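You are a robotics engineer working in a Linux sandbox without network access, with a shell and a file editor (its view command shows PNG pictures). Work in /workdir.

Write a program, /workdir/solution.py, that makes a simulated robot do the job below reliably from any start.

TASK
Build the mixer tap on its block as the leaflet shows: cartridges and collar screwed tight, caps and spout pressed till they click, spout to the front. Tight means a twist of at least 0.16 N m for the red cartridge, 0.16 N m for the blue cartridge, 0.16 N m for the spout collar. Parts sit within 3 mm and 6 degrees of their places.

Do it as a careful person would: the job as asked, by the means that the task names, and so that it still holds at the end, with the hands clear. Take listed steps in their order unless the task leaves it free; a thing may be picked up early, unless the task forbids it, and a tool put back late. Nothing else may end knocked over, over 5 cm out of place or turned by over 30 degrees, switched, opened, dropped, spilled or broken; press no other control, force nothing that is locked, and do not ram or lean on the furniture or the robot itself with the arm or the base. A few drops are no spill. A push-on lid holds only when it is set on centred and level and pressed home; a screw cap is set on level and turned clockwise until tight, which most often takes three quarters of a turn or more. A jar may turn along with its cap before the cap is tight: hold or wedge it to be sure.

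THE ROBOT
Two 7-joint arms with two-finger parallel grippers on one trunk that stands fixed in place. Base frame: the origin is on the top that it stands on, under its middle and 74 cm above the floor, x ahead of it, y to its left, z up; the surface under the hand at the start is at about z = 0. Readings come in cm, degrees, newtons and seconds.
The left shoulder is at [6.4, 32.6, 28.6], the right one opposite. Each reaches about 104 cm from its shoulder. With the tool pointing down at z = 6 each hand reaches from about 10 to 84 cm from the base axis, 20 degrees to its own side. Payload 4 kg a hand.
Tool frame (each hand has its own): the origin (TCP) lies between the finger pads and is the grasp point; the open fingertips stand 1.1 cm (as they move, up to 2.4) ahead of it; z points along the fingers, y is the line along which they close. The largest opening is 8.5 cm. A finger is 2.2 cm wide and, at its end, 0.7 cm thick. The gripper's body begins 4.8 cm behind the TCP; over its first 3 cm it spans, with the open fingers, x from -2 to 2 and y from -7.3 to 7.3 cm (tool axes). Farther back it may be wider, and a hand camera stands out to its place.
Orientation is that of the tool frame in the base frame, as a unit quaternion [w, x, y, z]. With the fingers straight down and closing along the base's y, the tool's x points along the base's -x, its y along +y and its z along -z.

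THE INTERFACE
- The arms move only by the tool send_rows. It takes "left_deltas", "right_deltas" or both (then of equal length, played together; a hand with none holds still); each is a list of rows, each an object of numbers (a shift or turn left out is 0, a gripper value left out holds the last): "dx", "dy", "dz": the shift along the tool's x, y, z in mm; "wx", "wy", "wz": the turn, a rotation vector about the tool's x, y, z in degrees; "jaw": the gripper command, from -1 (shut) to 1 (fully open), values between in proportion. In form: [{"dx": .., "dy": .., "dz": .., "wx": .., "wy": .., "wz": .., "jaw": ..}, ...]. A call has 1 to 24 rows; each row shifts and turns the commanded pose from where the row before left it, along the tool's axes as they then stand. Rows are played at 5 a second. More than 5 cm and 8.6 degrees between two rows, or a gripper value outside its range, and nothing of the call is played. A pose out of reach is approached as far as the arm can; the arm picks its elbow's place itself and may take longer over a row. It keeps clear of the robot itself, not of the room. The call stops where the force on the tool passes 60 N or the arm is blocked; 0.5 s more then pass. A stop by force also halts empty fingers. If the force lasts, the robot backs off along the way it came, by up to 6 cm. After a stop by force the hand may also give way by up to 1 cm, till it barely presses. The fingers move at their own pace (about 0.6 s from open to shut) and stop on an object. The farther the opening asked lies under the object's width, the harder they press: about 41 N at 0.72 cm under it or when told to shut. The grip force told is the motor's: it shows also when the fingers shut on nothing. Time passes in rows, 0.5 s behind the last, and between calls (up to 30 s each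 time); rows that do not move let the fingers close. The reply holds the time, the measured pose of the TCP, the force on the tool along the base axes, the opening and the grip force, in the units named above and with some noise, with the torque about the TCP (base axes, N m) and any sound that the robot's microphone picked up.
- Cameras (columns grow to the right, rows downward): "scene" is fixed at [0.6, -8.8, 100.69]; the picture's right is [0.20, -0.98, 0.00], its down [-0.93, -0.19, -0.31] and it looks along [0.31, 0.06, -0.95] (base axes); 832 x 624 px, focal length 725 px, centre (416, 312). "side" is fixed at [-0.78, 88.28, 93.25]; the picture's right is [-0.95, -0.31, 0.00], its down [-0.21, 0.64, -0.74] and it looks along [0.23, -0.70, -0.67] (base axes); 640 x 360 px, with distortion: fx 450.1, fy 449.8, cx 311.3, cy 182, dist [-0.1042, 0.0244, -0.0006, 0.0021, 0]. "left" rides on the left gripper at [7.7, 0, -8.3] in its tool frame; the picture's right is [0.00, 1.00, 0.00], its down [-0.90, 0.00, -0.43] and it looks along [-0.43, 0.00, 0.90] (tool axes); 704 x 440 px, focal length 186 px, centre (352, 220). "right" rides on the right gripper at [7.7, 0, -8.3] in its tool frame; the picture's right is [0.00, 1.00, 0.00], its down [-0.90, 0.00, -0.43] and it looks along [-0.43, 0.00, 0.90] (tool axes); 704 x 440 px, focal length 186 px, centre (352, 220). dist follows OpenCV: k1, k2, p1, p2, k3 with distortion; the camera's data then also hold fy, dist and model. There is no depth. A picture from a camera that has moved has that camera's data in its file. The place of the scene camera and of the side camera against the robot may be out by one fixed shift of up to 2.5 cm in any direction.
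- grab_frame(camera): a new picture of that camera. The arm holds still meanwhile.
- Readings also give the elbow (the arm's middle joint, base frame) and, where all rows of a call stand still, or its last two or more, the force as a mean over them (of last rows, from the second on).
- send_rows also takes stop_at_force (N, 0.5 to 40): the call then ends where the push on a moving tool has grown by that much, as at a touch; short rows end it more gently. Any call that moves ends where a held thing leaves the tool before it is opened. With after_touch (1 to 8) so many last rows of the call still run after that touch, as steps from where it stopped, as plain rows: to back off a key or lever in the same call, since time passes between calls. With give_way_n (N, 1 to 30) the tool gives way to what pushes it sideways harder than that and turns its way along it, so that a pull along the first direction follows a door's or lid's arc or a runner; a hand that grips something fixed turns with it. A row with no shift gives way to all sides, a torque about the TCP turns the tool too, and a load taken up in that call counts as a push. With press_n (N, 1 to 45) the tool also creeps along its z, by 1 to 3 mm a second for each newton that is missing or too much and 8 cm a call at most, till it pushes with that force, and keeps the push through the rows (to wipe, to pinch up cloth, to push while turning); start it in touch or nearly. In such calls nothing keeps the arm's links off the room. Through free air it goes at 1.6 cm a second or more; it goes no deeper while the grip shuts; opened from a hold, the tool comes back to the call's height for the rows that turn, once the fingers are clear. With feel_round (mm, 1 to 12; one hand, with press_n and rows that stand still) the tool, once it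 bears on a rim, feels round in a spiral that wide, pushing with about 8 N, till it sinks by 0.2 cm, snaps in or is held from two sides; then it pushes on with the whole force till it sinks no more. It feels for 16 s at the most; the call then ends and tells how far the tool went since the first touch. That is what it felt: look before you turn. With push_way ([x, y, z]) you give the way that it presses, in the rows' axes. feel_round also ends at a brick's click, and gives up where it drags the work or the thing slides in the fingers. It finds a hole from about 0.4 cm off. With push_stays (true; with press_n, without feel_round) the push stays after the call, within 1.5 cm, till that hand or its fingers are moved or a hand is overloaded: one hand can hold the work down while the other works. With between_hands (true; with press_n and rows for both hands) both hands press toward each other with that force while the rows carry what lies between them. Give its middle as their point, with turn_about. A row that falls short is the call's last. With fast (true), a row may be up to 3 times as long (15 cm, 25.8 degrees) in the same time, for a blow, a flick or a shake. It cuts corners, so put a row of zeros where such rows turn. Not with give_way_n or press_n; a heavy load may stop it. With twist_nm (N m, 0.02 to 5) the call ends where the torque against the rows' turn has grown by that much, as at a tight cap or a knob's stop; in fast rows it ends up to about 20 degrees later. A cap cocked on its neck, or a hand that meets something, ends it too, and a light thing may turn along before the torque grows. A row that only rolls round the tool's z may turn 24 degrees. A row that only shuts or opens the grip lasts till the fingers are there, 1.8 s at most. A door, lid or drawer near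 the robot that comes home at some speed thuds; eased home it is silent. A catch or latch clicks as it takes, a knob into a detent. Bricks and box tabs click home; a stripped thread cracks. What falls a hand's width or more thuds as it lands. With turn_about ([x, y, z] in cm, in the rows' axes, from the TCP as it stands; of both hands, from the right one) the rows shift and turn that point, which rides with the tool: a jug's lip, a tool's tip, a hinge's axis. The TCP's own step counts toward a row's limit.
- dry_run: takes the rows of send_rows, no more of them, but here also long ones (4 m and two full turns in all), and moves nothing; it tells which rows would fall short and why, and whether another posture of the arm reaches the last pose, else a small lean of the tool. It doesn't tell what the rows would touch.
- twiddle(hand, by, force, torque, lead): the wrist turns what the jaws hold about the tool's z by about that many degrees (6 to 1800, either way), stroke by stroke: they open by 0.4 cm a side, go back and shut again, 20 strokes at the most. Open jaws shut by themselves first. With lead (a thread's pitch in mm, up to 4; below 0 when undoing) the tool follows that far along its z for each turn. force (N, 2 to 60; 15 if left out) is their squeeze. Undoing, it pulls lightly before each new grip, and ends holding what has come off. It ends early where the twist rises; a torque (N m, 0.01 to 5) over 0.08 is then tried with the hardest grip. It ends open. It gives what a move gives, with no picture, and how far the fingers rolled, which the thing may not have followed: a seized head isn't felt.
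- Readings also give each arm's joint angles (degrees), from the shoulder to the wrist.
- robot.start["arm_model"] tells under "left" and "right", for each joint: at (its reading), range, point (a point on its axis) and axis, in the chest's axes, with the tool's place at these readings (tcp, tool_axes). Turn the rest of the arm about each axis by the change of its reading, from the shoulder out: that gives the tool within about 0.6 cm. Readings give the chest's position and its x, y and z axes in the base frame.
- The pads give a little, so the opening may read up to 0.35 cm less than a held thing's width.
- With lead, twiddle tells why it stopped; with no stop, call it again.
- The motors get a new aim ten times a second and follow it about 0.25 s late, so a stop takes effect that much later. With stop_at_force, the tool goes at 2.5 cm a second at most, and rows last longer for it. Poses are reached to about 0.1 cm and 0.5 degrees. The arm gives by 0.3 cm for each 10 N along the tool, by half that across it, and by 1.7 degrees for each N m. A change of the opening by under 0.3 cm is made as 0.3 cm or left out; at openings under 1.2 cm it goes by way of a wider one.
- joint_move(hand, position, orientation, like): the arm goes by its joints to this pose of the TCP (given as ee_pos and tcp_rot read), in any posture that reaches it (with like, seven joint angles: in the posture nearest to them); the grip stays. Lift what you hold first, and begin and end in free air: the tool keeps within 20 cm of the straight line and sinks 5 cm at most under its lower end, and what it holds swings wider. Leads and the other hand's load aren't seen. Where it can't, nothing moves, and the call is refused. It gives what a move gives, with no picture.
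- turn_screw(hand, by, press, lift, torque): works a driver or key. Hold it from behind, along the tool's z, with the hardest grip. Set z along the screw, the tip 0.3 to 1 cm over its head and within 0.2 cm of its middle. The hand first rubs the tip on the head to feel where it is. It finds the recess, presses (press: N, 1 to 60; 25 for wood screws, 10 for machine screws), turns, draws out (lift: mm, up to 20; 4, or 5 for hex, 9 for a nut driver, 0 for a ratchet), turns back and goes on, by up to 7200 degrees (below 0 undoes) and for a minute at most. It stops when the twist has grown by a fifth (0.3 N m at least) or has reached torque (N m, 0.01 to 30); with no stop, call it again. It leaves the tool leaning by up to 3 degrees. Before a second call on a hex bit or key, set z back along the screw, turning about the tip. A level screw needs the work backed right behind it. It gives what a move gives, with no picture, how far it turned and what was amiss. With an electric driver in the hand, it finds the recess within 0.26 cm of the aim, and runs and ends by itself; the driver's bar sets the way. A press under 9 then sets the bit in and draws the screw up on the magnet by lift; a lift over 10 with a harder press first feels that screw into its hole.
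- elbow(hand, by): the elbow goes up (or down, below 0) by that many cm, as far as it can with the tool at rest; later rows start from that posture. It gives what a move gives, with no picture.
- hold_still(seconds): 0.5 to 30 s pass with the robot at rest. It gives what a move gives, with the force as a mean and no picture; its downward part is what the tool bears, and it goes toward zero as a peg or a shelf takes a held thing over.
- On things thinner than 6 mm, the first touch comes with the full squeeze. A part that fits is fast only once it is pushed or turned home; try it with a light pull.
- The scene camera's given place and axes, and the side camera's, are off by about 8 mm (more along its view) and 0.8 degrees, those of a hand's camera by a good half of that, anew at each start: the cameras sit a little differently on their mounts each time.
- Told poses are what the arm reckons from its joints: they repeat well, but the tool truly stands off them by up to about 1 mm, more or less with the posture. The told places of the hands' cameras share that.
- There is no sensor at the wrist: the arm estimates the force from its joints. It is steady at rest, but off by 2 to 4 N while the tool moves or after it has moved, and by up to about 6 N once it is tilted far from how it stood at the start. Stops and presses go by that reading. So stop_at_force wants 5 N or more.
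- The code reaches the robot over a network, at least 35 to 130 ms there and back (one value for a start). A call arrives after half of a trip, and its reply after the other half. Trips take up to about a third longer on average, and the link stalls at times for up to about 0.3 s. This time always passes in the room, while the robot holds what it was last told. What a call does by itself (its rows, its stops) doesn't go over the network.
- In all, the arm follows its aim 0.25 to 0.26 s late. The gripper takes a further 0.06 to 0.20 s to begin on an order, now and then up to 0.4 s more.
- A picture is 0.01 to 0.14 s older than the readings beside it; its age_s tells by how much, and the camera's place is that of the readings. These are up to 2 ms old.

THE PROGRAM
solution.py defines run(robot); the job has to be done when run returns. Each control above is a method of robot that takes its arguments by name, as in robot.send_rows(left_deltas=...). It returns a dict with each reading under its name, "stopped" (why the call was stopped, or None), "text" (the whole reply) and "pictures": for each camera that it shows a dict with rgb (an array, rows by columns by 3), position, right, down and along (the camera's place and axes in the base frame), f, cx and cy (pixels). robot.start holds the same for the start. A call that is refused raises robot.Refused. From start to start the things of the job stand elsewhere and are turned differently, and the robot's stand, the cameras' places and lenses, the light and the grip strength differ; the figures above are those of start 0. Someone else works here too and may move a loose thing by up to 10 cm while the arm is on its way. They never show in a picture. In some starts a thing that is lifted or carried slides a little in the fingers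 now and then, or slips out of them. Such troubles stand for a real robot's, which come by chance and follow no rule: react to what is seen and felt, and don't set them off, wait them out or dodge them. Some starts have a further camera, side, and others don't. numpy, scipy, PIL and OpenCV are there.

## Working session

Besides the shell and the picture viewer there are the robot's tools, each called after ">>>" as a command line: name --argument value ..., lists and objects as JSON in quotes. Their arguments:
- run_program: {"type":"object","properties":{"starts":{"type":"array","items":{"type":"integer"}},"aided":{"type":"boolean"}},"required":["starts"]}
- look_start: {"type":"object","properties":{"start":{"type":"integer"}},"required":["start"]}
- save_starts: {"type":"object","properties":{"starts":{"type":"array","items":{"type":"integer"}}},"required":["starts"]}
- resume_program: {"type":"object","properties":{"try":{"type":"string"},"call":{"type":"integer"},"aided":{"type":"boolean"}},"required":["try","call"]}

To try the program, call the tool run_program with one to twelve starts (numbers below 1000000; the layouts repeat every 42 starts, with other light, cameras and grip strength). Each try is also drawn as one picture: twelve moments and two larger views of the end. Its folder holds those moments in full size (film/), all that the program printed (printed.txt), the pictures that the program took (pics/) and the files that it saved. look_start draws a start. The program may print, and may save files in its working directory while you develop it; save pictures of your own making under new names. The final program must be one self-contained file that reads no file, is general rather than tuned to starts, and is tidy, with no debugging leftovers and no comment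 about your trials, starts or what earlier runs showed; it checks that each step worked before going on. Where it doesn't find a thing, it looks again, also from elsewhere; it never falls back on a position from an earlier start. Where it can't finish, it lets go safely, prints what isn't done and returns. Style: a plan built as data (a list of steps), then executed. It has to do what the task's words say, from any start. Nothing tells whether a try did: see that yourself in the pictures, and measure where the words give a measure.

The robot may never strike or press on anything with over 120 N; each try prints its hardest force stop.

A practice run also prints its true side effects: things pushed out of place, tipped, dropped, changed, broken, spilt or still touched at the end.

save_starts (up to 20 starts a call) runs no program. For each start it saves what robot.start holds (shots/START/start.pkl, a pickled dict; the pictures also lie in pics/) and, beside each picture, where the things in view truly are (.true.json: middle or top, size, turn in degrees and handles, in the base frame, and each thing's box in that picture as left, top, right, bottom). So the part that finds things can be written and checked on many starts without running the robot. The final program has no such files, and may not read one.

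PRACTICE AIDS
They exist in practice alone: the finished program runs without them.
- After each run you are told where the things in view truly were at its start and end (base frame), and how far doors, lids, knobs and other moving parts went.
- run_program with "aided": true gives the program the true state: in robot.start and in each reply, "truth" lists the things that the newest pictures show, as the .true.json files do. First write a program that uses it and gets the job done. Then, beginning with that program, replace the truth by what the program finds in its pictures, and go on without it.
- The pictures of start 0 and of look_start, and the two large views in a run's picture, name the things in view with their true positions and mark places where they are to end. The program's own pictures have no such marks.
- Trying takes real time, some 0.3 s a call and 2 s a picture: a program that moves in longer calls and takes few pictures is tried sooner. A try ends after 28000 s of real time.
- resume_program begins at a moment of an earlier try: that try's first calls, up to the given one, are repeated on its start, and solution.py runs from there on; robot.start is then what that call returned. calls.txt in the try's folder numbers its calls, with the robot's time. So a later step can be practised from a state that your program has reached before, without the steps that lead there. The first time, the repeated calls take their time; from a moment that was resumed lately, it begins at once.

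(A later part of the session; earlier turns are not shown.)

```bash
cd /workdir && cat src/f_room.py src/g_bench.py
```

```text
# ----------------------------------------------------------------------------------------------
# Keeping clear
# ----------------------------------------------------------------------------------------------

EFFORT = np.array([1, 1, 1, 1, 0, 0, 0.4])      # how much a turn of each joint counts


def hand_balls(opening):
    """Balls (x, y, z, radius) that make up the hand and the wrist, in the tool's frame. All but the fingers'
    balls are a little larger than life."""
    half, tip = opening / 2, tip_reach(opening)
    balls = [(0, 0, -10, 4.4), (-4, 0, -11, 2.2), (5.5, 0, -11, 2.4), (8.5, 0, -10, 2.6)]
    balls += [(0, 0, z, 4.6) for z in (-14, -18, -22, -26, -31)]
    for side in (-1, 1):
        balls += [(x, side * (half + 0.37), tip - 0.37 - 0.7 * k, 0.37) for x in (-0.73, 0, 0.73) for k in range(4)]
        for x in (-1, 1):
            balls += [(1.05 * x, side * (half + y), tip - 0.05, 0.05) for y in (0.05, 0.7)]
            balls += [(0.6 * x, side * (half + 0.9), tip - z, 0.6) for z in (1.8, 3.0)]
            balls += [(x, side * (half + 1.2), tip - 4.7, 1.1), (0.5 * x, side * (half + 2.3), tip - 5.6, 1.3)]
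        balls += [(0, side * (half / 2 + 3.3), -7, 2.3), (5.6, side * 2.6, -14.5, 2.6)]
    return np.array(balls, float)


def load_balls(pieces):
    return np.array([(*piece.frame(z * UP), piece.radius) for piece in pieces
                     for z in np.linspace(piece.low, piece.high, 2 + int((piece.high - piece.low) / 2))])


def carried(balls, pose):
    return np.column_stack([pose(balls[:, :3]), balls[:, 3]])


def arm_balls(arm, angles, hand):
    elbow, wrist, tool = arm.skeleton(angles)
    limbs = np.vstack([np.linspace(arm.shoulder, elbow, 8)[3:], np.linspace(elbow, wrist, 7)[1:]])
    return np.vstack([carried(hand, tool), np.column_stack([limbs, np.full(len(limbs), 5.5)]), [*elbow, 7.5]])


def arm_pieces(arm, angles):
    elbow, wrist, tool = arm.skeleton(angles)
    return [rod(arm.shoulder, elbow, 6.5), rod(elbow, wrist, 6.5), rod(wrist - 5 * tool.axis, tool(2 * UP), 7.3), rod(tool([5, 0, -11]), tool([11, 0, -11]), 5)]


def gaps(balls, solids):
    """The gap to each solid, for each set of balls in balls[..., ball, 4]."""
    return np.array([(solid.distance(balls[..., :3]) - balls[..., 3]).min(-1) for solid in solids])


def sweep(arm, start, end, hand):
    """The arm's balls at every few degrees of a move by the joints."""
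    return np.array([arm_balls(arm, angles, hand) for angles in np.linspace(start, end, 2 + int(np.abs(end - start).max() / 6))])


def hanging(angles):
    """The same posture, but with the wrist bent so that the tool points down."""
    down = -(turn(Y, angles[1]) @ turn(UP, angles[2]) @ turn(Y, angles[3]))[2]
    return np.array([*angles[:4], bearing(down), angle_between(down, UP), angles[6]])


def any_posture(arm, dice):
    """A random posture with the tool hanging at a middling height."""
    while True:
        angles = hanging(dice.uniform(arm.LIMITS * [-1, -1, -1, 0.25, -1, -1, -1], arm.LIMITS))
        if (np.abs(angles) < 0.97 * arm.LIMITS).all() and arm.skeleton(angles)[2].p[2] > 20:
            return angles


def hops_toward(arm, start, target, hand, solids):
    """Postures on the way from one to another, a short move apart, for as long as the arm has room or gains some."""
    for end in map(hanging, np.linspace(start, target, 2 + int(np.abs((target - start) * EFFORT).max() / 20))[1:]):
        elbow, _, tool = arm.skeleton(end)
        if (np.abs(end) > arm.LIMITS).any() or abs(end[4] - start[4]) > 40 or tool.p[2] < 16 or gaps(carried(hand, tool), [rod(arm.shoulder, elbow, 8)]) < 0:
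            return
        room = gaps(sweep(arm, start, end, hand), solids)
        if (room.min(1) < np.minimum(room[:, 0] - 0.3, 2.5)).any() or (room[:, -1] < np.minimum(room[:, 0] + 1, 2.5)).any():
            return
        yield end
        start = end


def hops_to(arm, goals, hand, solids, dice):
    """Postures that lead from the arm's own to one of the goals. Two random trees grow from the ends till they meet."""
    def grow(tree, target):
        path = min(tree, key=lambda path: norm((path[-1] - target) * EFFORT))
        for end in hops_toward(arm, path[-1], target, hand, solids):
            path = path + [end]
            tree.append(path)
        return path

    trees = [[arm.angles]], [[goal] for goal in goals]
    for k in range(8000):
        target = any_posture(arm, dice) if k else goals[0]
        one = grow(trees[k % 2], target)
        other = grow(trees[1 - k % 2], one[-1])
        if norm(one[-1] - other[-1]) < 1e-6:
            path = (one + other[-2::-1])[::-1 if k % 2 else 1]
            break
    else:
        raise NoWay("the arm can't get to its rest")
    for _ in range(150):
        i, j = np.sort(dice.choice(len(path), 2, replace=False))
        cut = list(hops_toward(arm, path[i], path[j], hand, solids))
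        if cut and norm(cut[-1] - path[j]) < 1e-6:
            path[i + 1:j + 1] = cut
    return path[1:]


def fixtures(station, arms):
    """The table, the wall and its ledge, the arms' columns and the robot's mast."""
    room = [Slab((200, 200), -10.0, 0.0), Slab((20, 200), 0.0, 200.0, offset(57)), Slab((20, 200), 66.0, 120.0, offset(34))]
    columns = [Tube(radius, low, high, frame=offset(*arm.shoulder[:2])) for arm in arms for radius, low, high in ((5, 0, 20), (7.5, 20, 34))]
    mast = [Tube(6.0, 0.0, 12.0), Slab((10.5, 3.5), 9.0, 14.0, offset(-1)), rod((0, 0, 12), (-20, 0, 97), 3.0)]
    return placed(room, station) + columns + mast


# ----------------------------------------------------------------------------------------------
# The bench: what is known of it, and safe ways to move and look over it
# ----------------------------------------------------------------------------------------------

CAMERA = np.array([7.7, 0.0, -8.3])
CEILING = 27.0


class Bench:
    def __init__(self, robot):
        self.link = Link(robot)
        self.arms = [Arm(self.link, side) for side in ("left", "right")]
        self.working, self.parts, self.extras, self.blots, self.grips_tried = [], [], [], [], []
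        self.mats = self.block = self.leaflet = None
        self.dice = np.random.default_rng(0)

    @property
    def loose(self):
        return [part for part in self.parts if not part.held and not part.fitted]

    @property
    def surfaces(self):
        return [replace(MAT, frame=mat) for mat in self.mats] + placed(BODY[:2], self.block)

    def floor(self, place):
        return max([0.0] + [slab.high for slab in self.surfaces if slab.distance(at_height(place, slab.high - 0.01)) < 0])

    def solids(self, arm=None, but=None):
        """Everything that is in an arm's way. Another arm that works counts as being at its rest."""
        solids = fixtures(middle_of(self.mats), self.arms) + self.surfaces[:2] + placed(BODY, self.block) + [self.leaflet] + self.extras
        solids += [piece for part in self.parts if part is not but and not part.held for piece in part.pieces]
        for other in self.arms:
            if arm and other is not arm:
                solids += arm_pieces(other, other.posture(self.resting_pose(other)) if other in self.working else other.angles)
        return solids

    def crowd(self):
        """The space in which a loose part may stand without having been seen there."""
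        return [Slab(np.add(MAT.half, 11), 0.0, 6.5, mat) for mat in self.mats]

    def leeway(self):
        return [Slab((8.0, 2.8), 0.0, SPOUT.height, part.pose @ offset(5.2)) for part in self.parts if part.kind is SPOUT and not part.held]

    def hand(self, arm):
        balls = hand_balls(arm.opening)
        return np.vstack([balls, load_balls(placed(arm.load.kind.pieces, arm.hold))]) if arm.load else balls

    def by_distance(self, place):
        return sorted(self.working, key=lambda arm: norm((arm.shoulder - place)[:2]))

    # Moving

    def go(self, arm, goal):
        """Takes the tool to a pose while the other arm rests."""
        for other in self.working:
            if other is not arm:
                self.rest(other)
        self.travel(arm, goal)

    def crossing(self, arm, start, angles, goal):
        """The lowest poses above a start and a goal between which a move by the joints is clear, or None.
        Only its ends may lie in the leeway beside the spout."""
        hand, solids, ways = self.hand(arm), self.solids(arm) + self.crowd(), []
        for height in np.arange(min(start.p[2], goal.p[2], CEILING), CEILING + 6, 1.5):
            up, over = (Pose(at_height(pose.p, max(height, pose.p[2])), pose.R) for pose in (start, goal))
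            first, last = angles if up.p[2] <= start.p[2] + 0.2 else arm.posture(up), arm.posture(over)
            if first is not None and last is not None:
                balls = sweep(arm, first, last, hand)
                steps = np.arange(len(balls))
                allowed = np.maximum(2.5 - 0.7 * np.minimum(steps, steps[::-1]), 0) * (height > 19)
                beside = [(room + allowed).min() for room in gaps(balls, self.leeway())]
                ways.append((min([gaps(balls, solids).min(), *beside]), up, over))
                if ways[-1][0] > 1.8:
                    break
        gap, up, over = max(ways, key=lambda way: way[0], default=(0, None, None))
        return (up, over, goal) if gap > 0.7 else None

    def route(self, arm, goal):
        """One crossing to the goal, or else two, with the arm drawn in between them."""
        direct = self.crossing(arm, arm.aim, arm.angles, goal)
        if direct:
            return [direct]
        here, there = (bearing(pose.p - arm.shoulder) for pose in (arm.aim, goal))
        vias = [self.resting_pose(arm, away) for away in (there, here, (here + there) / 2)]
        vias += [Pose(at_height(arm.shoulder + 45 * heading(away), 24), pose.R) for away, pose in ((here, arm.aim), (there, goal))]
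        for via in (via for via in vias if arm.posture(via) is not None):
            legs = [self.crossing(arm, arm.aim, arm.angles, via), self.crossing(arm, via, arm.posture(via), goal)]
            if all(legs):
                return legs
        raise NoWay("there is no clear way")

    def travel(self, arm, goal):
        """Takes the tool to a pose in free air: straight up as far as needed, across by the joints, straight down."""
        if arm.posture(goal) is None:
            raise NoWay("the place is out of reach")
        for up, over, end in self.route(arm, goal):
            if up.p[2] > arm.aim.p[2] + 0.2:
                unhindered(arm.glide(up))
            unhindered(arm.swing_to(over))
            if over.p[2] > end.p[2]:
                unhindered(arm.glide(end, 2.0))

    def resting_pose(self, arm, away=None):
        away = np.sign(arm.shoulder[1]) * 55 if away is None else away
        return Pose(at_height(arm.shoulder + 32 * heading(away), 24), tool_axes(away + 180))

    def rest(self, arm):
        goal = self.resting_pose(arm)
        if norm(arm.pose.p - goal.p) > 3:
            self.travel(arm, goal)

    def out_of_the_way(self, arm):
        """Postures in which the whole arm is beside the station, well above the table and off the wall."""
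        station, hand, solids = middle_of(self.mats), self.hand(arm), self.solids(arm)
        for angles in (any_posture(arm, self.dice) for _ in range(500)):
            balls = arm_balls(arm, angles, hand)
            ahead, aside, height = station.inverse()(balls[:, :3]).T
            if np.abs(aside).min() > 60 and ahead.max() < 18 and height.min() > 20 and gaps(balls, solids).min() > 2.5:
                yield angles

    def make_ready(self, arm):
        """Brings an arm that has room to work to its rest; one that stands too near the wall only gets out of the way."""
        works = middle_of(self.mats).inverse()(arm.shoulder)[0] < -10
        goals = [arm.posture(self.resting_pose(arm))] if works else list(self.out_of_the_way(arm))
        arm.jaws(NARROW)
        for angles in hops_to(arm, goals, self.hand(arm), self.solids(arm), self.dice):
            unhindered(arm.swing_to(arm.skeleton(angles)[2], angles))
        self.working += [arm] * bool(works)

    # Looking

    def vantages(self, arm, eye, target, pitches, roll):
        """Clear poses of the tool from which the camera, at this place or little above it, shows the target."""
        hand, solids = self.hand(arm), self.solids(arm) + self.crowd() + self.leeway()
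        options = []
        for rise, (rank, pitch), yaw in itertools.product((0, 2, 4, 7, 10, 14), enumerate(pitches), range(0, 360, 20)):
            axes = tool_axes(yaw, pitch)
            pose = Pose(eye + rise * UP - axes @ CAMERA, axes)
            x, y, z = pose.inverse()(target) - CAMERA
            angles = arm.posture(pose) if pose.p[2] < CEILING and -0.4 < x / z < 0.25 and abs(y) < z else None
            if angles is not None:
                options.append((rise + rank + abs(angles[6] - roll) / 30, pose, angles))
        for _, pose, angles in sorted(options, key=lambda option: option[0]):
            column = np.vstack([carried(hand, pose.shifted(rise * UP)) for rise in np.arange(0, max(20 - pose.p[2], 1), 4)])
            if gaps(np.vstack([column, arm_balls(arm, angles, hand)]), solids).min() > 1.9:
                yield pose

    def look_from(self, arms, eye, target=None, pitches=(0, -15, 15, -30), roll=None):
        """The views, one or none, that the first able arm takes from about this place."""
        target = at_height(eye, 0) if target is None else target
        for arm in arms:
            for pose in itertools.islice(self.vantages(arm, eye, target, pitches, arm.angles[6] if roll is None else roll), 3):
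                with suppress(NoWay):
                    self.go(arm, pose)
                    return [arm.look()]
        return []

    def find_station(self):
        views = [View(self.link.call("grab_frame", camera="scene")["pictures"]["scene"])] + [arm.look() for arm in self.arms]
        _, self.mats = find_mats(views)
        _, self.block = find_block(views, self.mats)
        self.leaflet = leaflet(middle_of(self.mats) @ offset(16), 27)
        self.extras = [Slab((21, 16), 0.0, high, mat) for mat, high in zip(self.mats, (7.5, 19.0))] + [Slab((15, 5), 0.0, 7.5, self.block)]

    def gauge(self, arm):
        """Views the sockets from all sides, to learn how this hand's camera sits and where this arm finds the block."""
        views = self.look_from([arm], at_height(self.block.p, 27), pitches=(15, 0, -15), roll=-130)
        self.block = seek_block(views, self.block, 4, 10)
        self.block = max((self.block, self.block @ level((0, 0), 180)), key=lambda block: label_score(block, views))
        for along, height, roll in ((-7, 19, -130), (4, 21, -45), (7, 19, 45), (-4, 22, 130)):
            eye = self.block([along, 0, height])
            outward = unit(at_height(eye - arm.shoulder, 0))
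            views += self.look_from([arm], eye + 6 * turn(UP, -roll) @ outward, pitches=(0, -12), roll=roll)
        arm.mount, self.block = calibrate(views, self.block)
        arm.block = self.block

    def follow_block(self, arm):
        """Finds the block again after it has been moved, and with it the parts that are fitted to it."""
        views = [view for along in (-6, 6) for view in self.look_from([arm], self.block([along, 0, 29]))]
        block = seek_block(views, self.block, 11, 40)
        if agreement(MARKS, block, views) < 0.25:
            raise Lost("the block is not to be seen")
        for part in self.parts:
            if part.fitted:
                part.pose = block @ self.block.inverse() @ part.pose
        self.block = block
        for each in self.working:
            each.block = block
```

```bash
cd /workdir && cat src/g_stock.py src/h_grip.py
```

```text
# ----------------------------------------------------------------------------------------------
# Keeping track of the parts
# ----------------------------------------------------------------------------------------------

def around(place, reach):
    return lambda points: norm((points - place)[..., :2]) < reach


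def floors_about(bench, place):
    return sorted({bench.floor(place + 3.2 * heading(a)) for a in range(0, 360, 45)})


def backdrop(bench, but=None):
    """The known things that show in a picture or hide something in it."""
    corners = [rod(low, high, 0.3) for slab in bench.surfaces[:3] for low, high in slab.corners().reshape(4, 2, 3)]
    return [solid for solid in bench.solids(but=but) if isinstance(solid, Tube)] + placed([BODY[1], *LABELS], bench.block) + [bench.leaflet] + corners


def prepare(bench, views):
    """Keeps the spout and the edges of the mats and the block from being taken for parts."""
    for view in views:
        for slab in bench.surfaces[:3]:
            view.discount(slab)
        for piece in (piece for part in bench.parts if part.kind is SPOUT and not part.held for piece in part.pieces):
            view.hide(piece.corners(), 3)
    return views


def seen_again(bench, part, views):
    """The part as these views show it, at or right beside its last place."""
    views = best_views(views, part.middle)
    if not views:
        return replace(part, merit=0.0)
    screens = near(backdrop(bench, but=part), part.middle, 12)
    shifts = grid(0.6, 0.1)
    scores = scan(part.kind.pieces, views, part.pose.p[None], part.pose.R[None], shifts, screens)[0]
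    return max(settle(part.kind, part.pose.shifted(shifts[scores.argmax()]), views, screens, floors_about(bench, part.middle)),
               key=lambda found: found.merit, default=replace(part, merit=0.0))


def take_stock(bench, views, region, doubted=lambda points: False):
    """Brings the loose parts in a region up to date. Those at a doubted place are identified afresh."""
    def lacking(parts):
        return [kind for kind in KINDS.values() if kind is not SPOUT for _ in range(kind.count - sum(part.kind is kind for part in parts))]

    prepare(bench, views)
    for part in bench.loose:
        if part.kind is not SPOUT and region(part.middle) and best_views(views, part.middle):
            again = None if doubted(part.middle) else seen_again(bench, part, views)
            bench.parts.remove(part)
            if again and again.merit > SURE:
                bench.parts.append(again)
    for kind, cup in zip((KINDS["red cartridge"], KINDS["blue cartridge"]), bench.extras[1:]):
        if kind in lacking(bench.parts):
            bench.parts += [part for part in [seen_again(bench, Part(kind, cup.frame), views)] if part.merit > SURE]
    wanted = lacking([part for part in bench.parts if part.fitted or part.held or region(part.middle)])
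    missing = lacking([part for part in bench.parts if part.fitted or part.held or part.merit > SURE])
    found = find_parts(views, wanted, missing, backdrop(bench), region, lambda place: floors_about(bench, place))
    bench.parts = [part for part in bench.parts if part not in bench.loose or part.kind is SPOUT or not any(overlap(part, new) for new in found)] + found
    bench.blots = unexplained(views, backdrop(bench), region) + [place for place in bench.blots if not region(place)]


def find_spout(mat, views):
    """The spout, which stands in a holder near a corner of its mat."""
    pieces, foot, shifts = SPOUT.pieces + [HOLDER], mat(HOLDER_PLACE), grid(0.3, 0.1)
    turns = np.array([mat.R @ turn(UP, spin) for spin in range(0, 360, 4)])
    scores = scan(pieces, views, np.tile(foot, (len(turns), 1)), turns, shifts, spacing=0.3)
    k, cell = np.unravel_index(scores.argmax(), scores.shape)
    poses = [refine(pieces, Pose(start, turns[k]), views, (0.05, 0.05, 0, 0, 0, 3), reaches=(reach, 0.7 * reach, 2, 1.5, 1.2), spacing=0.25)
             for start, reach in itertools.product((foot, foot + shifts[cell]), (2.5, 5))]
    return max((Part(SPOUT, pose, 5 * agreement(pieces, pose, views)) for pose in poses), key=lambda part: part.merit)


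def view_mats(bench, wider):
    spread, height = 1 + 0.45 * wider, (22, 19, 24)[wider]
    return [[view for x, y in ((-11, -7), (0, -7), (11, -7), (11, 7), (0, 7), (-11, 7))
             for view in bench.look_from(bench.by_distance(mat.p), mat([spread * x, spread * y, height]))] for mat in bench.mats]


def by_the_mats(bench, reach):
    return lambda points: np.min([slab.distance(points) for slab in bench.surfaces[:2]], axis=0) < reach


def seek_mat(near, views):
    """The mat's exact pose near a guess."""
    yaws = bearing(near.R[:, 0]) + np.arange(-24, 25, 2)
    scores = rectangle_scores(brightening(views, MAT.high, 0.7), MAT.half, yaws) * around(near.p, 12)(MAP)
    k, *cell = np.unravel_index(scores.argmax(), scores.shape)
    return refine([MAT], level(MAP[tuple(cell)], yaws[k]), views, (1, 1, 0, 0, 0, 2), reaches=(8, 5, 3, 2, 1.5), spacing=0.3)


def survey(bench):
    """Finds the mats exactly, then the spout, and then the other parts."""
    left, right = view_mats(bench, 0)
    if min(len(left), len(right)) < 2:
        raise NoWay("the mats can't be viewed")
    bench.mats = [seek_mat(mat, views) for mat, views in zip(bench.mats, (left, right))]
    bench.leaflet = leaflet(find_leaflet(left + right, middle_of(bench.mats)), 21.6)
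    bench.extras = [replace(HOLDER, frame=bench.mats[1] @ offset(*HOLDER_PLACE)), *(placed([cup], mat)[0] for cup, mat in zip(CUPS, bench.mats))]
    bench.parts = [find_spout(bench.mats[1], right)] + [part for part in bench.parts if part.kind is not SPOUT]
    take_stock(bench, left + right, by_the_mats(bench, 9))


def ring_of_views(bench, place, radius, height, bearings):
    """Views of a place from these sides of it, or from beside them where the spout is in the way."""
    tall = [piece for part in bench.parts if part.kind is SPOUT and norm((part.pose.p - place)[:2]) > 1 for piece in part.pieces]
    patch, views = place + grid(2.5, 1.25), []
    for side in bearings:
        eyes = [at_height(place + radius * heading(side + aside), height) for aside in (0, 25, -25, 50, -50)]
        eye = min(eyes, key=lambda eye: sum(piece.blocks(patch, eye + rise * UP).any() for piece in tall for rise in (0, 7)))
        views += bench.look_from(bench.by_distance(place), eye, place)
    return views


def near_sides(bench, place):
    """Three bearings from which the nearer arm views a place with ease."""
    return bearing(place - bench.by_distance(place)[0].shoulder) + np.array([-100, 0, 100])


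def inspect(bench, place):
    """Looks closely at what lies at a place and round it."""
    views = ring_of_views(bench, at_height(place, 2), 6.5, 16.5, near_sides(bench, place))
    take_stock(bench, views, around(place, 9), around(place, 2.5))
    return views


def pin_down(bench, part, views):
    """Tries every way in which the part may rest. One that does not stand is also viewed from both of its ends."""
    def likeliest(views):
        turns, screens = ways_to_rest(part.kind), near(backdrop(bench, but=part), part.middle, 12)
        found = match_kind(part.kind, [part.middle] * len(turns), turns, 1.0, best_views(views, part.middle), screens, floors_about(bench, part.middle))
        return max(found + [seen_again(bench, part, views)], key=lambda each: each.merit).pose

    part.pose = likeliest(views)
    if part.tilt > 3:
        ends = ring_of_views(bench, part.middle, 5 + part.kind.height, 15, bearing(part.pose.axis) + np.array([0, 180]))
        part.pose = likeliest(views + prepare(bench, ends))
    return part


def look_around(bench, place):
    views = [view for a in (45, 135, 225, 315) for view in bench.look_from(bench.by_distance(place), at_height(place + 10 * heading(a), 22))]
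    take_stock(bench, views, around(place, 16))


def turns_up(bench, kind, place, merit=FAIR):
    """Whether a look round a place finds one more loose part of this kind than was known."""
    def count(merit):
        return sum(part.kind is kind and part.merit > merit for part in bench.loose)

    known = count(0)
    look_around(bench, place)
    return count(merit) > known


def leads(bench, kind):
    """Places at which a part of this kind may lie. When they run out it looks again, from elsewhere and more widely."""
    for wider in range(3):
        if wider:
            take_stock(bench, sum(view_mats(bench, wider), []), by_the_mats(bench, 9 + 9 * wider))
        visited = []
        while len(visited) < 8:
            likely = sorted((part for part in bench.loose if part.kind is kind or part.merit < SURE and part.kind is not SPOUT), key=lambda part: -part.merit)
            places = [part.middle for part in likely if part.kind is kind] + bench.blots[:4] + [part.middle for part in likely[::-1]] + bench.blots
            places = [place for place in places if not any(around(place, 2)(other) for other in visited)]
            if not places:
                break
            visited.append(places[0])
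            yield places[0]


def locate_spout(bench):
    stem = bench.mats[1](HOLDER_PLACE) + 9 * UP
    for radius, aside in ((9, 0), (14, 45), (14, -45)):
        views = ring_of_views(bench, stem, radius, 26, near_sides(bench, stem) + aside)
        spout = find_spout(bench.mats[1], views) if views else None
        if spout and spout.merit > FAIR:
            bench.parts = [spout] + [part for part in bench.parts if part.kind is not SPOUT]
            return spout
    raise Lost("the spout is not to be seen in its holder")


def locate(bench, kind):
    """A loose part of this kind, seen closely just now."""
    if kind is SPOUT:
        return locate_spout(bench)
    for place in leads(bench, kind):
        def lying_there():
            return [part for part in bench.loose if part.kind is kind and around(place, 4)(part.middle)]

        expected = lying_there()
        views = inspect(bench, place)
        found = [part for part in lying_there() if part not in expected]
        if found:
            return pin_down(bench, max(found, key=lambda part: part.merit), views)
        if expected:
            look_around(bench, place)
    raise Lost(f"no {kind.name} is to be seen")


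# ----------------------------------------------------------------------------------------------
# Choosing a grip
# ----------------------------------------------------------------------------------------------

@dataclass
class Grip:
    arm: Arm
    tool: Pose            # where the tool stands when the fingers shut
    hold: Pose            # the part's pose in the tool's frame
    opening: float        # with which they come
    way: np.ndarray       # from there to where the hand waits above the part
    cost: float


def ways_to_hold(kind, pitches, for_fitting):
    """Poses of the tool in a part's own frame, each with a cost. For fitting, the fingers leave the part's foot free."""
    low, high = kind.band
    tip = tip_reach(kind.width)
    line = np.linspace(low, high, 21)[:, None] * UP
    asides = (0, -0.35, 0.35, -0.65, 0.65) if kind.round else (0,)
    for pitch, aside, deeper in itertools.product(pitches, asides, (0, -0.2, 0.15, 0.35, 0.7, -0.45, -1.1)):
        axes = tool_axes(0, pitch)
        depth = (high - low) / 2 * abs(np.cos(np.radians(pitch))) + deeper
        tool = Pose((low + high) / 2 * UP - axes @ [aside, 0, tip - depth], axes)
        x, _, z = tool.inverse()(line).T
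        touched = np.mean((np.abs(x) < 1.0) & (z < tip)) * (high - low)
        too_low = low - tool([[-1.1, 0, tip], [1.1, 0, tip]])[:, 2].min()
        if touched > 0.36 and not (for_fitting and too_low > 0.12):
            yield 2 * (1 - touched / (high - low)) + abs(aside) + abs(pitch) / 30 + 0.3 * abs(deeper), tool


def is_ground(solid):
    return isinstance(solid, Slab) and solid.high <= MAT.high and solid.frame.axis[2] > 0.99


def hand_gaps(tools, balls, solids, shift=(0, 0, 0)):
    """The least gap between the hand and the solids, for each pose of the tool."""
    points = balls[:, :3] @ np.array([tool.R.T for tool in tools]) + (np.array([tool.p for tool in tools]) + shift)[:, None]
    return np.min([(solid.distance(points) - balls[:, 3]).min(-1) for solid in solids], axis=0)


def reaches_over(arm, tool):
    """Whether the arm can also rise from there, high enough to carry a part off."""
    return all(arm.posture(tool.shifted(rise * UP)) is not None for rise in np.arange(0, max(21 - tool.p[2], 1), 2))


def grip_options(part, pitches, for_fitting):
    """Poses of the tool on a part, the cheapest first. Those that hold it alike share a number."""
    kind, axis, frames = part.kind, part.pose.axis, [part.pose]
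    if kind.round and part.tilt > 3:
        frames = [Pose(part.pose.p, turn(UP, bearing(axis)) @ turn(Y, part.tilt))]
    if kind.reversible and part.tilt > 60:
        frames.append(frames[0] @ Pose(kind.height * UP, turn(X, 180)))
    options = []
    for number, (cost, tool) in enumerate(ways_to_hold(kind, pitches, for_fitting)):
        for frame, spin in itertools.product(frames, kind.spins):
            hold = (level((0, 0), spin) @ tool).inverse()
            pose = frame @ hold.inverse()
            if abs(pose.R[2, 1]) < 0.55 and pose.axis[2] < -0.25:
                blind = kind is SPOUT and spin != 0
                options.append((cost + blind + 1 + pose.axis[2] + 3 * abs(pose.R[2, 1]), pose, hold, (number, 0 if kind.round else spin)))
    return sorted(options, key=lambda option: option[0])


def choose_grip(bench, arm, part, pitches, for_fitting, suits):
    """The best grip that is clear of everything else and gives a hold that suits, or None."""
    kind, options, verdicts = part.kind, grip_options(part, pitches, for_fitting), {}
    solids = bench.solids(arm, but=part)
    ground = [replace(solid, half=np.add(solid.half, 0.08)) for solid in solids if is_ground(solid)]
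    others = near([solid for solid in solids if not is_ground(solid)], part.middle, 30)
    best = (np.inf, None)
    for start in range(0, len(options), 360):
        costs, tools, holds, numbers = zip(*options[start:start + 360])
        if costs[0] > best[0]:
            break
        postures = [arm.posture(tool) if verdicts.get(number, True) else None for tool, number in zip(tools, numbers)]
        able = np.array([angles is not None for angles in postures]) & (hand_gaps(tools, hand_balls(kind.width), ground) > 0.12)
        for margin, slanted in itertools.product((1.3, 0.7), (False, True)):
            ways = kind.headroom * np.array([-tool.axis if slanted else UP for tool in tools])
            balls = hand_balls(kind.width + margin)
            keep, room = np.flatnonzero(able & (hand_gaps(tools, balls, ground) > 0.12)), np.full(len(tools), np.inf)
            for shifts in (0 * ways, 0.3 * ways, 0.6 * ways, ways, ways + 4 * UP, ways + 9 * UP):
                if len(keep):
                    room[keep] = np.minimum(room[keep], hand_gaps([tools[k] for k in keep], balls, others, shifts[keep]))
                    keep = keep[room[keep] > 0.15]
            for k in keep:
                roll = postures[k][6]
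                cost = costs[k] + 1.3 - margin + 0.05 * slanted + 1.5 * max(0, 1 - room[k]) + abs(roll) / 400 + abs(roll - arm.angles[6]) / 1000
                cost += 0.6 * sum(norm(tool.p - tools[k].p) < 2 and np.trace(tool.R.T @ tools[k].R) > 2.6 for tool in bench.grips_tried)
                if cost < best[0] and numbers[k] not in verdicts:
                    verdicts[numbers[k]] = bool(suits(holds[k]))
                if (cost < best[0] and verdicts[numbers[k]] and reaches_over(arm, tools[k].shifted(ways[k]))
                        and gaps(arm_balls(arm, postures[k], balls[:9]), solids).min() > 0.3):
                    best = cost, Grip(arm, tools[k], holds[k], kind.width + margin, ways[k], cost)
    return best[1]
```

```bash
cd /workdir && cat src/i_handle.py src/j_fit.py
```

```text
# ----------------------------------------------------------------------------------------------
# Taking parts up and setting them down
# ----------------------------------------------------------------------------------------------

def take(bench, part, grip):
    arm, kind = grip.arm, part.kind
    bench.grips_tried.append(grip.tool)
    bench.go(arm, grip.tool.shifted(grip.way))
    arm.jaws(grip.opening)
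    shift, clear = sighted(kind, part.pose, arm.look(), near(backdrop(bench, but=part), part.middle, 12))
    shift = shift * (kind is not SPOUT)
    if clear < 0.12 or norm(shift) > 0.4:
        raise Trouble(f"the {kind.name} is not where it was seen")
    grip.tool, part.pose = grip.tool.shifted(0.5 * shift), part.pose.shifted(0.5 * shift)
    if arm.feel(grip.tool, 0.35) and norm(arm.pose.p - grip.tool.p) > 0.15:
        raise Trouble(f"the fingers met something beside the {kind.name}")
    arm.jaws(kind.width - kind.squeeze)
    if not arm.gripping or abs(arm.opening - kind.width) > 0.4:
        arm.jaws(grip.opening)
        raise Trouble(f"the fingers did not shut on the {kind.name}")
    arm.load, part.held = part, True
    arm.hold = grip.hold.shifted(arm.pose.inverse()(grip.tool.p) * [1, 0, 1])
    unhindered(arm.nudge(max(kind.headroom, 4.5) * unit(grip.way), 1.0))
    if not arm.gripping:
        raise Trouble(f"the {kind.name} has slipped")


def sighted(kind, pose, view, screens):
    """By how much a view shows a part shifted on the level, and how clearly it shows it there."""
    shifts = grid(0.9, 0.07)
    scores = scan(kind.pieces, [view], pose.p[None], pose.R[None], shifts, screens, 0.15)[0]
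    shift = shifts[(scores * np.where(norm(shifts) < 0.25, 1.4, 1)).argmax()]
    found = refine(kind.pieces, pose.shifted(shift), [view], (0.2, 0.2, 0, 0, 0, 0), screens, (1.5, 1, 1))
    return found.p - pose.p, agreement(kind.pieces, found, [view], screens)


def foot(arm):
    return (arm.pose @ arm.hold).p[2]


def lower_to(arm, z, slack):
    """Lowers the part till its foot is within the slack of this height; feels for the way where it is held up."""
    arm.feel_down(foot(arm) - z, 0.25)
    for width in (3, 6):
        if foot(arm) > z + slack:
            arm.press(8, 2, feel_round=width)
            arm.feel_down(foot(arm) - z)
    if foot(arm) > z + slack:
        raise Trouble(f"the {arm.load.kind.name} does not go into its place")


def let_go(arm, pose, fitted=False):
    """Opens the fingers a little and draws them up and off the part, which ends in this pose."""
    part = arm.load
    arm.jaws(max(part.kind.width + 0.8, arm.opening))
    arm.load, part.held, part.pose, part.fitted = None, False, pose, fitted
    arm.rise(part.kind.headroom + 0.3)
    arm.jaws(NARROW)


def spare_places(bench, part, takers):
    """Free places, other than the part's own, from which one of these arms can take it straight from above; the best first."""
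    station = middle_of(bench.mats)
    half = norm(bench.mats[0].p - station.p) + MAT.half[1]
    places = station([[x, y, 0] for x in np.arange(-24, 14, 2.0) for y in np.arange(-half, half, 2.0)])
    solids = [solid for solid in bench.solids(but=part) if not is_ground(solid)]
    room = np.min([solid.distance(places + 1.5 * UP) for solid in solids] + [norm(places - blot) - 2 for blot in bench.blots]
                  + [norm(places - part.middle)], axis=0)
    leeway = np.min([solid.distance(places + 14 * UP) for solid in solids if solid.corners()[:, 2].max() > 13], axis=0)
    edge = np.min([np.abs(replace(slab, low=-50, high=50).distance(places)) for slab in bench.surfaces[:2]], axis=0)
    reach = np.min([np.abs(norm((places - arm.shoulder)[:, :2]) - 45) for arm in takers], axis=0)
    order = np.argsort(reach / 8 - np.minimum(room, 8) - np.minimum(leeway, 16) / 2)
    return [at_height(places[k], bench.floor(places[k])) for k in order if room[k] > 5 and edge[k] > 3.2 and reach[k] < 19]


def landing(bench, arm, part, hold, places, standing):
    """The pose of the tool in which a part so held is set down to stand or to lie at one of the places, or None."""
    kind, solids = part.kind, bench.solids(arm, but=part)
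    upright = np.degrees(np.arctan2(hold.axis[0], -hold.axis[2]))
    balls = hand_balls(kind.width + 0.8)
    for lean in range(0, kind.lean + 1, 10) if standing else (90,):
        pitch = upright - (np.clip(upright, -lean, lean) if standing else np.copysign(lean, upright))
        turns = [tool_axes(yaw, pitch) for yaw in range(0, 360, 20)]
        rise = underside(kind, turns[0] @ hold.R) + 0.05
        tools = [Pose(rise * UP - R @ hold(kind.height / 2 * UP), R) for R in turns]
        if (carried(balls, tools[0]) @ [0, 0, 1, -1]).min() < 0.1 or abs(pitch) > 72:
            continue
        for place in places[:60:3]:
            room = np.min([hand_gaps(tools, balls, [solid for solid in near(solids, place, 40) if not is_ground(solid)], place + z * UP) for z in (0, 4, 9)], axis=0)
            for k in np.argsort(-np.minimum(room, 4), kind="stable"):
                tool = tools[k].shifted(place)
                if (room[k] > 1.5 and reaches_over(arm, tool) and hand_gaps([tool], balls, solids)[0] > 0.05
                        and gaps(arm_balls(arm, arm.posture(tool), balls[:9]), solids).min() > 0.3):
                    return tool


def set_down(bench, arm, takers):
    """Stands the part in the hand on a spare place, or else lays it there. The spout goes back into its holder."""
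    part, places = arm.load, spare_places(bench, arm.load, takers)
    if part.kind is SPOUT:
        bench.go(arm, part.pose.shifted((HOLDER.high + 2.5) * UP) @ arm.hold.inverse())
        lower_to(arm, part.pose.p[2], 1.5)
        return let_go(arm, part.pose)
    tool = landing(bench, arm, part, arm.hold, places, True) or landing(bench, arm, part, arm.hold, places, False)
    if tool is None:
        raise NoWay(f"there is no place for the {part.kind.name}")
    bench.go(arm, tool.shifted((part.kind.headroom - 1) * UP))
    arm.feel(tool.shifted(-0.05 * UP), 0.3)
    pose = tool @ arm.hold
    middle = pose(part.kind.height / 2 * UP)
    part.merit = max(part.merit, 2 * SURE)
    let_go(arm, Pose(at_height(middle, bench.floor(middle)), swing(pose.axis, UP) @ pose.R) if pose.axis[2] > 0.5 else pose)


def best_grip(bench, part, pitches, for_fitting, suits):
    """A grip by the nearest arm that has a good one."""
    grips = []
    for arm in bench.by_distance(part.middle):
        grips += filter(None, [choose_grip(bench, arm, part, pitches, for_fitting, lambda hold: suits(arm, hold))])
        if grips and grips[-1].cost < 1.8:
            break
    return min(grips, key=lambda grip: grip.cost, default=None)


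def rearrange(bench, part, takers):
    """Moves a part that lies or stands badly to a spare place, upright if it can; else moves a neighbour away."""
    places = spare_places(bench, part, takers)
    for each in sorted(bench.loose, key=lambda other: norm(other.middle - part.middle))[:4]:
        pitches = [pitch for pitch in range(-170, 181, 10) if abs(abs(pitch) - each.tilt) < 46]
        for standing in (True, False)[:0 if each.kind is SPOUT else 1 if each.tilt < 60 else 2]:
            grip = best_grip(bench, each, pitches, False, lambda arm, hold: landing(bench, arm, each, hold, places, standing))
            if grip:
                take(bench, each, grip)
                return set_down(bench, grip.arm, takers)
    raise Trouble(f"there is no way to take the {part.kind.name}")


def straight_hold(kind):
    _, tool = min(ways_to_hold(kind, (0,), True), key=lambda way: way[0])
    return (level((0, 0), kind.spins[0]) @ tool).inverse()


def fetch(bench, step):
    """Returns the arm that has taken the step's part so that it can fit it."""
    takers = [arm for arm in bench.working if seats(bench, arm, step, straight_hold(step.kind))] or bench.working
    for _ in range(6):
        part = locate(bench, step.kind)
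        grip = part.tilt < 3 and best_grip(bench, part, step.pitches, True, lambda arm, hold: seats(bench, arm, step, hold))
        if grip:
            take(bench, part, grip)
            return grip.arm
        rearrange(bench, part, takers)
    raise Trouble(f"the {step.part} can't be taken as it has to be")


def retake(bench, arm, step):
    """Takes a part up again that has fallen onto its socket."""
    hold = straight_hold(step.kind)
    for spin in seats(bench, arm, step, hold)[:1]:
        part = Part(step.kind, step.place(arm, spin, step.rests))
        try:
            take(bench, part, Grip(arm, part.pose @ hold.inverse(), hold, step.kind.width + 1.3, step.kind.headroom * UP, 0))
        finally:
            bench.parts += [part] if part.held else []
    return arm if arm.load else None


# ----------------------------------------------------------------------------------------------
# Fitting parts
# ----------------------------------------------------------------------------------------------

LEAD, TIGHT = 1.5, 0.35     # the threads' pitch in mm, and the twist in N m that they are given
FORCES = (8, 18, 28, 37, 45, 52)
TIPS = 1.2                  # the opening at which the fingertips press


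@dataclass
class Step:
    part: str
    socket: str
    fit: callable
    enter: float          # the height of the part's foot as it first meets what it goes into or onto,
    rests: float          # when it has gone as far as it goes by itself,
    home: float           # and when it is in place
    spins: tuple = ANY    # the turns against the block in which it may end
    pitches: tuple = (0,)

    def __str__(self):
        return f"{self.part} ({self.socket} socket)"

    @property
    def kind(self):
        return KINDS[self.part]

    @property
    def top(self):
        """The height of the fitted part's upper face, on which the fingertips can bear."""
        return self.home + (2.72 if self.kind.pieces is CARTRIDGE else self.kind.height)

    def place(self, arm, spin, z):
        return arm.block @ Pose(at_height(SOCKETS[self.socket], z), turn(UP, spin))

    def deepest(self, hold):
        """How low the part's foot can be brought before the fingertips would meet the socket's rim."""
        tips = hold.inverse()([[x, 0, tip_reach(self.kind.width)] for x in (-1.1, 1.1)])[:, 2].min()
        return max(self.home, SOCKETS[self.socket][2] + 0.1 - tips) if self.kind.width < 3.4 else self.home


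def seats(bench, arm, step, hold):
    """The turns in which the arm has room to fit a part so held. For a thread: the turns of a whole stroke, in order."""
    low, balls, rim = step.deepest(hold), hand_balls(step.kind.width + 2), arm.block(SOCKETS[step.socket])
    solids = [solid for solid in bench.solids(arm) if isinstance(solid, Slab) or not around(rim, 3)(solid.frame.p)]
    tools = [step.place(arm, spin, low) @ hold.inverse() for spin in step.spins]
    found = []
    for spin, tool, room in zip(step.spins, tools, hand_gaps(tools, balls, near(solids, rim, 40))):
        angles = arm.posture(tool)
        if angles is None or angles[2] and step.fit is screw_on:
            continue
        if (room > 0.3 and arm.posture(tool.shifted((step.enter - low + 7) * UP)) is not None
                and gaps(arm_balls(arm, angles, balls[:9]), solids).min() > 1):
            found.append((angles[6], spin, room))
    if step.fit is not screw_on:
        return [spin for roll, spin, room in sorted(found, key=lambda seat: abs(seat[0] - arm.angles[6]) / 90 + abs(seat[0]) / 120 - min(seat[2], 2))]
    found.sort()
    strokes = [found[k:k + count] for count in range(16, 5, -1) for k in range(len(found) - count + 1)
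               if found[k + count - 1][0] - found[k][0] < 10 * count - 5]
    return [spin for _, spin, _ in min(strokes, key=lambda stroke: abs(stroke[0][0] + stroke[-1][0]) - 400 * len(stroke), default=[])]


def check_hold(arm, view):
    """Finds how the part truly sits between the fingers."""
    kind, pose, (x, y, _) = arm.load.kind, view.tool @ arm.hold, view.tool.R.T
    places, shifts = pose.p - np.outer(np.arange(0, min(kind.height, 3.5), 0.25), UP), np.outer(np.arange(-1.2, 1.21, 0.04), x)
    scores = scan(kind.pieces, [view], places, np.tile(pose.R, (len(places), 1, 1)), shifts, spacing=0.15)
    scores[0, norm(shifts) < 0.25] *= 1.5
    slid, cell = np.unravel_index(scores.argmax(), scores.shape)
    found = refine(kind.pieces, Pose(places[slid] + shifts[cell], pose.R), [view], [[*0.15 * x, 0, 0, 0], [*0.03 * y, 0, 0, 0], [0, 0, 0, *y]])
    if slid or norm(found.p - pose.p) > 0.3 or agreement(kind.pieces, found, [view]) < 0.13:
        raise Trouble(f"the {kind.name} has slid in the fingers")
    arm.hold = Pose(view.tool.inverse()(found.p), arm.hold.R)


def check_socket(bench, arm, step, view):
    """Follows the block, which may have crept under the work on it or been moved."""
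    fitted = [piece for part in bench.parts if part.fitted for piece in part.pieces]
    screens = placed(arm.load.kind.pieces, view.tool @ arm.hold) + placed(BODY[1:2], arm.block) + fitted
    block = refine(MARKS, arm.block, [view], (0.2, 0.2, 0, 0, 0, 0.3), screens)
    if agreement(MARKS, block, [view], screens) < 0.25 or norm(block.p - arm.block.p) > 0.35:
        bench.follow_block(arm)
        return False
    rim = offset(*arm.block(SOCKETS[step.socket]))
    if not near(fitted, rim.p + 0.2 * UP, 0.4):
        found = refine([RINGS[step.socket]], rim, [view], (0.2, 0.2, 0, 0, 0, 0), screens, spacing=0.1)
        arm.block = arm.block.shifted(0.5 * (found.p - rim.p))
    return True


def line_up(bench, arm, step):
    """Brings the part to just over its place, and returns the turns that suit it."""
    for _ in range(3):
        spins = seats(bench, arm, step, arm.hold)
        if not spins:
            break
        bench.go(arm, step.place(arm, spins[0], step.enter + 3) @ arm.hold.inverse())
        view = arm.look()
        if step.kind is not SPOUT:
            check_hold(arm, view)
        if check_socket(bench, arm, step, view):
            unhindered(arm.home_in(step.place(arm, spins[0], step.enter + 0.5) @ arm.hold.inverse()))
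            return spins
    raise Trouble(f"the {step.part} can't be brought over its place")


def leave(arm, step, spin):
    let_go(arm, step.place(arm, spin, step.home), fitted=True)


def press_top(arm, step, forces, enough=None):
    """Presses on the fitted part with the fingertips, harder each time till that is enough; tells whether the part is down."""
    def excess():
        return arm.pose.p[2] - tip_reach(TIPS) - step.top

    arm.jaws(TIPS)
    over = at_height(arm.block(SOCKETS[step.socket]), step.top + tip_reach(TIPS) + step.rests - step.home + 1)
    arm.home_in(Pose(over, swing(arm.aim.axis, -UP) @ arm.aim.R))
    arm.feel_down(excess() + 0.4, 0.25)
    for force in forces if excess() > -0.3 else ():
        arm.press(force)
        if enough() if enough else excess() < 0.08:
            break
    down = -0.3 < excess() < 0.2
    arm.rise(4)
    return down


def lies_in_bore(bench, arm, step):
    """Whether the step's part shows at its depth in the socket."""
    rim = arm.block(SOCKETS[step.socket])
    views = [view for side in (-2.4, 2.4) for view in bench.look_from([arm], rim + side * arm.block.R[:, 1] + 11 * UP, rim, (0, -15, -30))]
    ring = refine([RINGS[step.socket]], offset(*rim), views, (0.2, 0.2, 0.1, 0, 0, 0), spacing=0.1)
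    screens = placed([RINGS[step.socket]], ring)
    pose = refine(step.kind.pieces, ring.shifted((step.home - rim[2]) * UP), views, (0.1, 0.1, 0.05, 0, 0, 0), screens, (2, 1.5, 1))
    coloured = step.kind.paint in HUES
    return paint_score(step.kind, pose, views, screens) > 0 if coloured else agreement(step.kind.pieces, pose, views, screens) > 0.2


def falls(arm):
    """Opens the fingers and shuts them again; tells whether the part has left them meanwhile."""
    kind = arm.load.kind
    arm.jaws(kind.width + 0.8)
    arm.jaws(kind.width - kind.squeeze)
    return not arm.gripping


def drop_in(bench, arm, step):
    """Starts the part in the bore and lets it sink. One that stays on the rim is felt into the bore."""
    spin = line_up(bench, arm, step)[0]
    part, low, widths = arm.load, step.deepest(arm.hold), [2, 4, 6]
    arm.feel_down(foot(arm) - low, 0.25)
    arm.home_in(step.place(arm, spin, max(low, foot(arm))) @ arm.hold.inverse())
    while not falls(arm):
        if not widths:
            raise Trouble(f"the {step.part} does not go into its place")
        arm.press(8, 2, feel_round=widths.pop(0))
        arm.rise(0.05)
    leave(arm, step, spin)
    if not lies_in_bore(bench, arm, step):
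        bench.parts.remove(part)
        if turns_up(bench, step.kind, part.pose.p, SURE):
            raise Trouble(f"the {step.part} has missed the socket")
        bench.parts.append(part)


def press_on(bench, arm, step):
    spin = line_up(bench, arm, step)[0]
    lower_to(arm, step.rests - 0.05, 0.35)
    leave(arm, step, spin)
    if not press_top(arm, step, FORCES):
        raise Lost(f"the {step.part} does not go home")


def click_on(bench, arm, step):
    def clicked():
        return arm.link.clicks > clicks

    spin, clicks = line_up(bench, arm, step)[0], arm.link.clicks
    lower_to(arm, step.home, step.rests - step.home + 0.3)
    for force in FORCES if step.kind is SPOUT else FORCES[1:2]:
        if not clicked():
            arm.press(force)
    leave(arm, step, spin)
    if not clicked() and step.kind is not SPOUT:
        press_top(arm, step, FORCES[2:], clicked)
    if not clicked():
        raise Lost(f"the {step.part} has not clicked")


def screw_on(bench, arm, step):
    """Turns the part down stroke by stroke, till a fresh grip too finds it tight."""
    spins = line_up(bench, arm, step)
    lower_to(arm, step.home, step.rests - step.home + 0.2)
    start, stroke, tight = arm.aim, 10 * (len(spins) - 1), 0
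    for _ in range(2200 // stroke):
        reply = arm.finish(arm.link.call("twiddle", hand=arm.side, by=stroke, torque=TIGHT, lead=LEAD))
        tight = tight + 1 if "torque asked" in reply["text"] else 0
        arm.roll(wrap(bearing(arm.aim.R[:, 0]) - bearing(start.R[:, 0]) + 90) - 90)
        arm.glide(Pose(at_height(start.p, arm.aim.p[2]), start.R))
        if tight == 2:
            break
    leave(arm, step, 0)
    if tight < 2 or not press_top(arm, step, FORCES[:1]):
        raise Lost(f"the {step.part} does not screw down")
```

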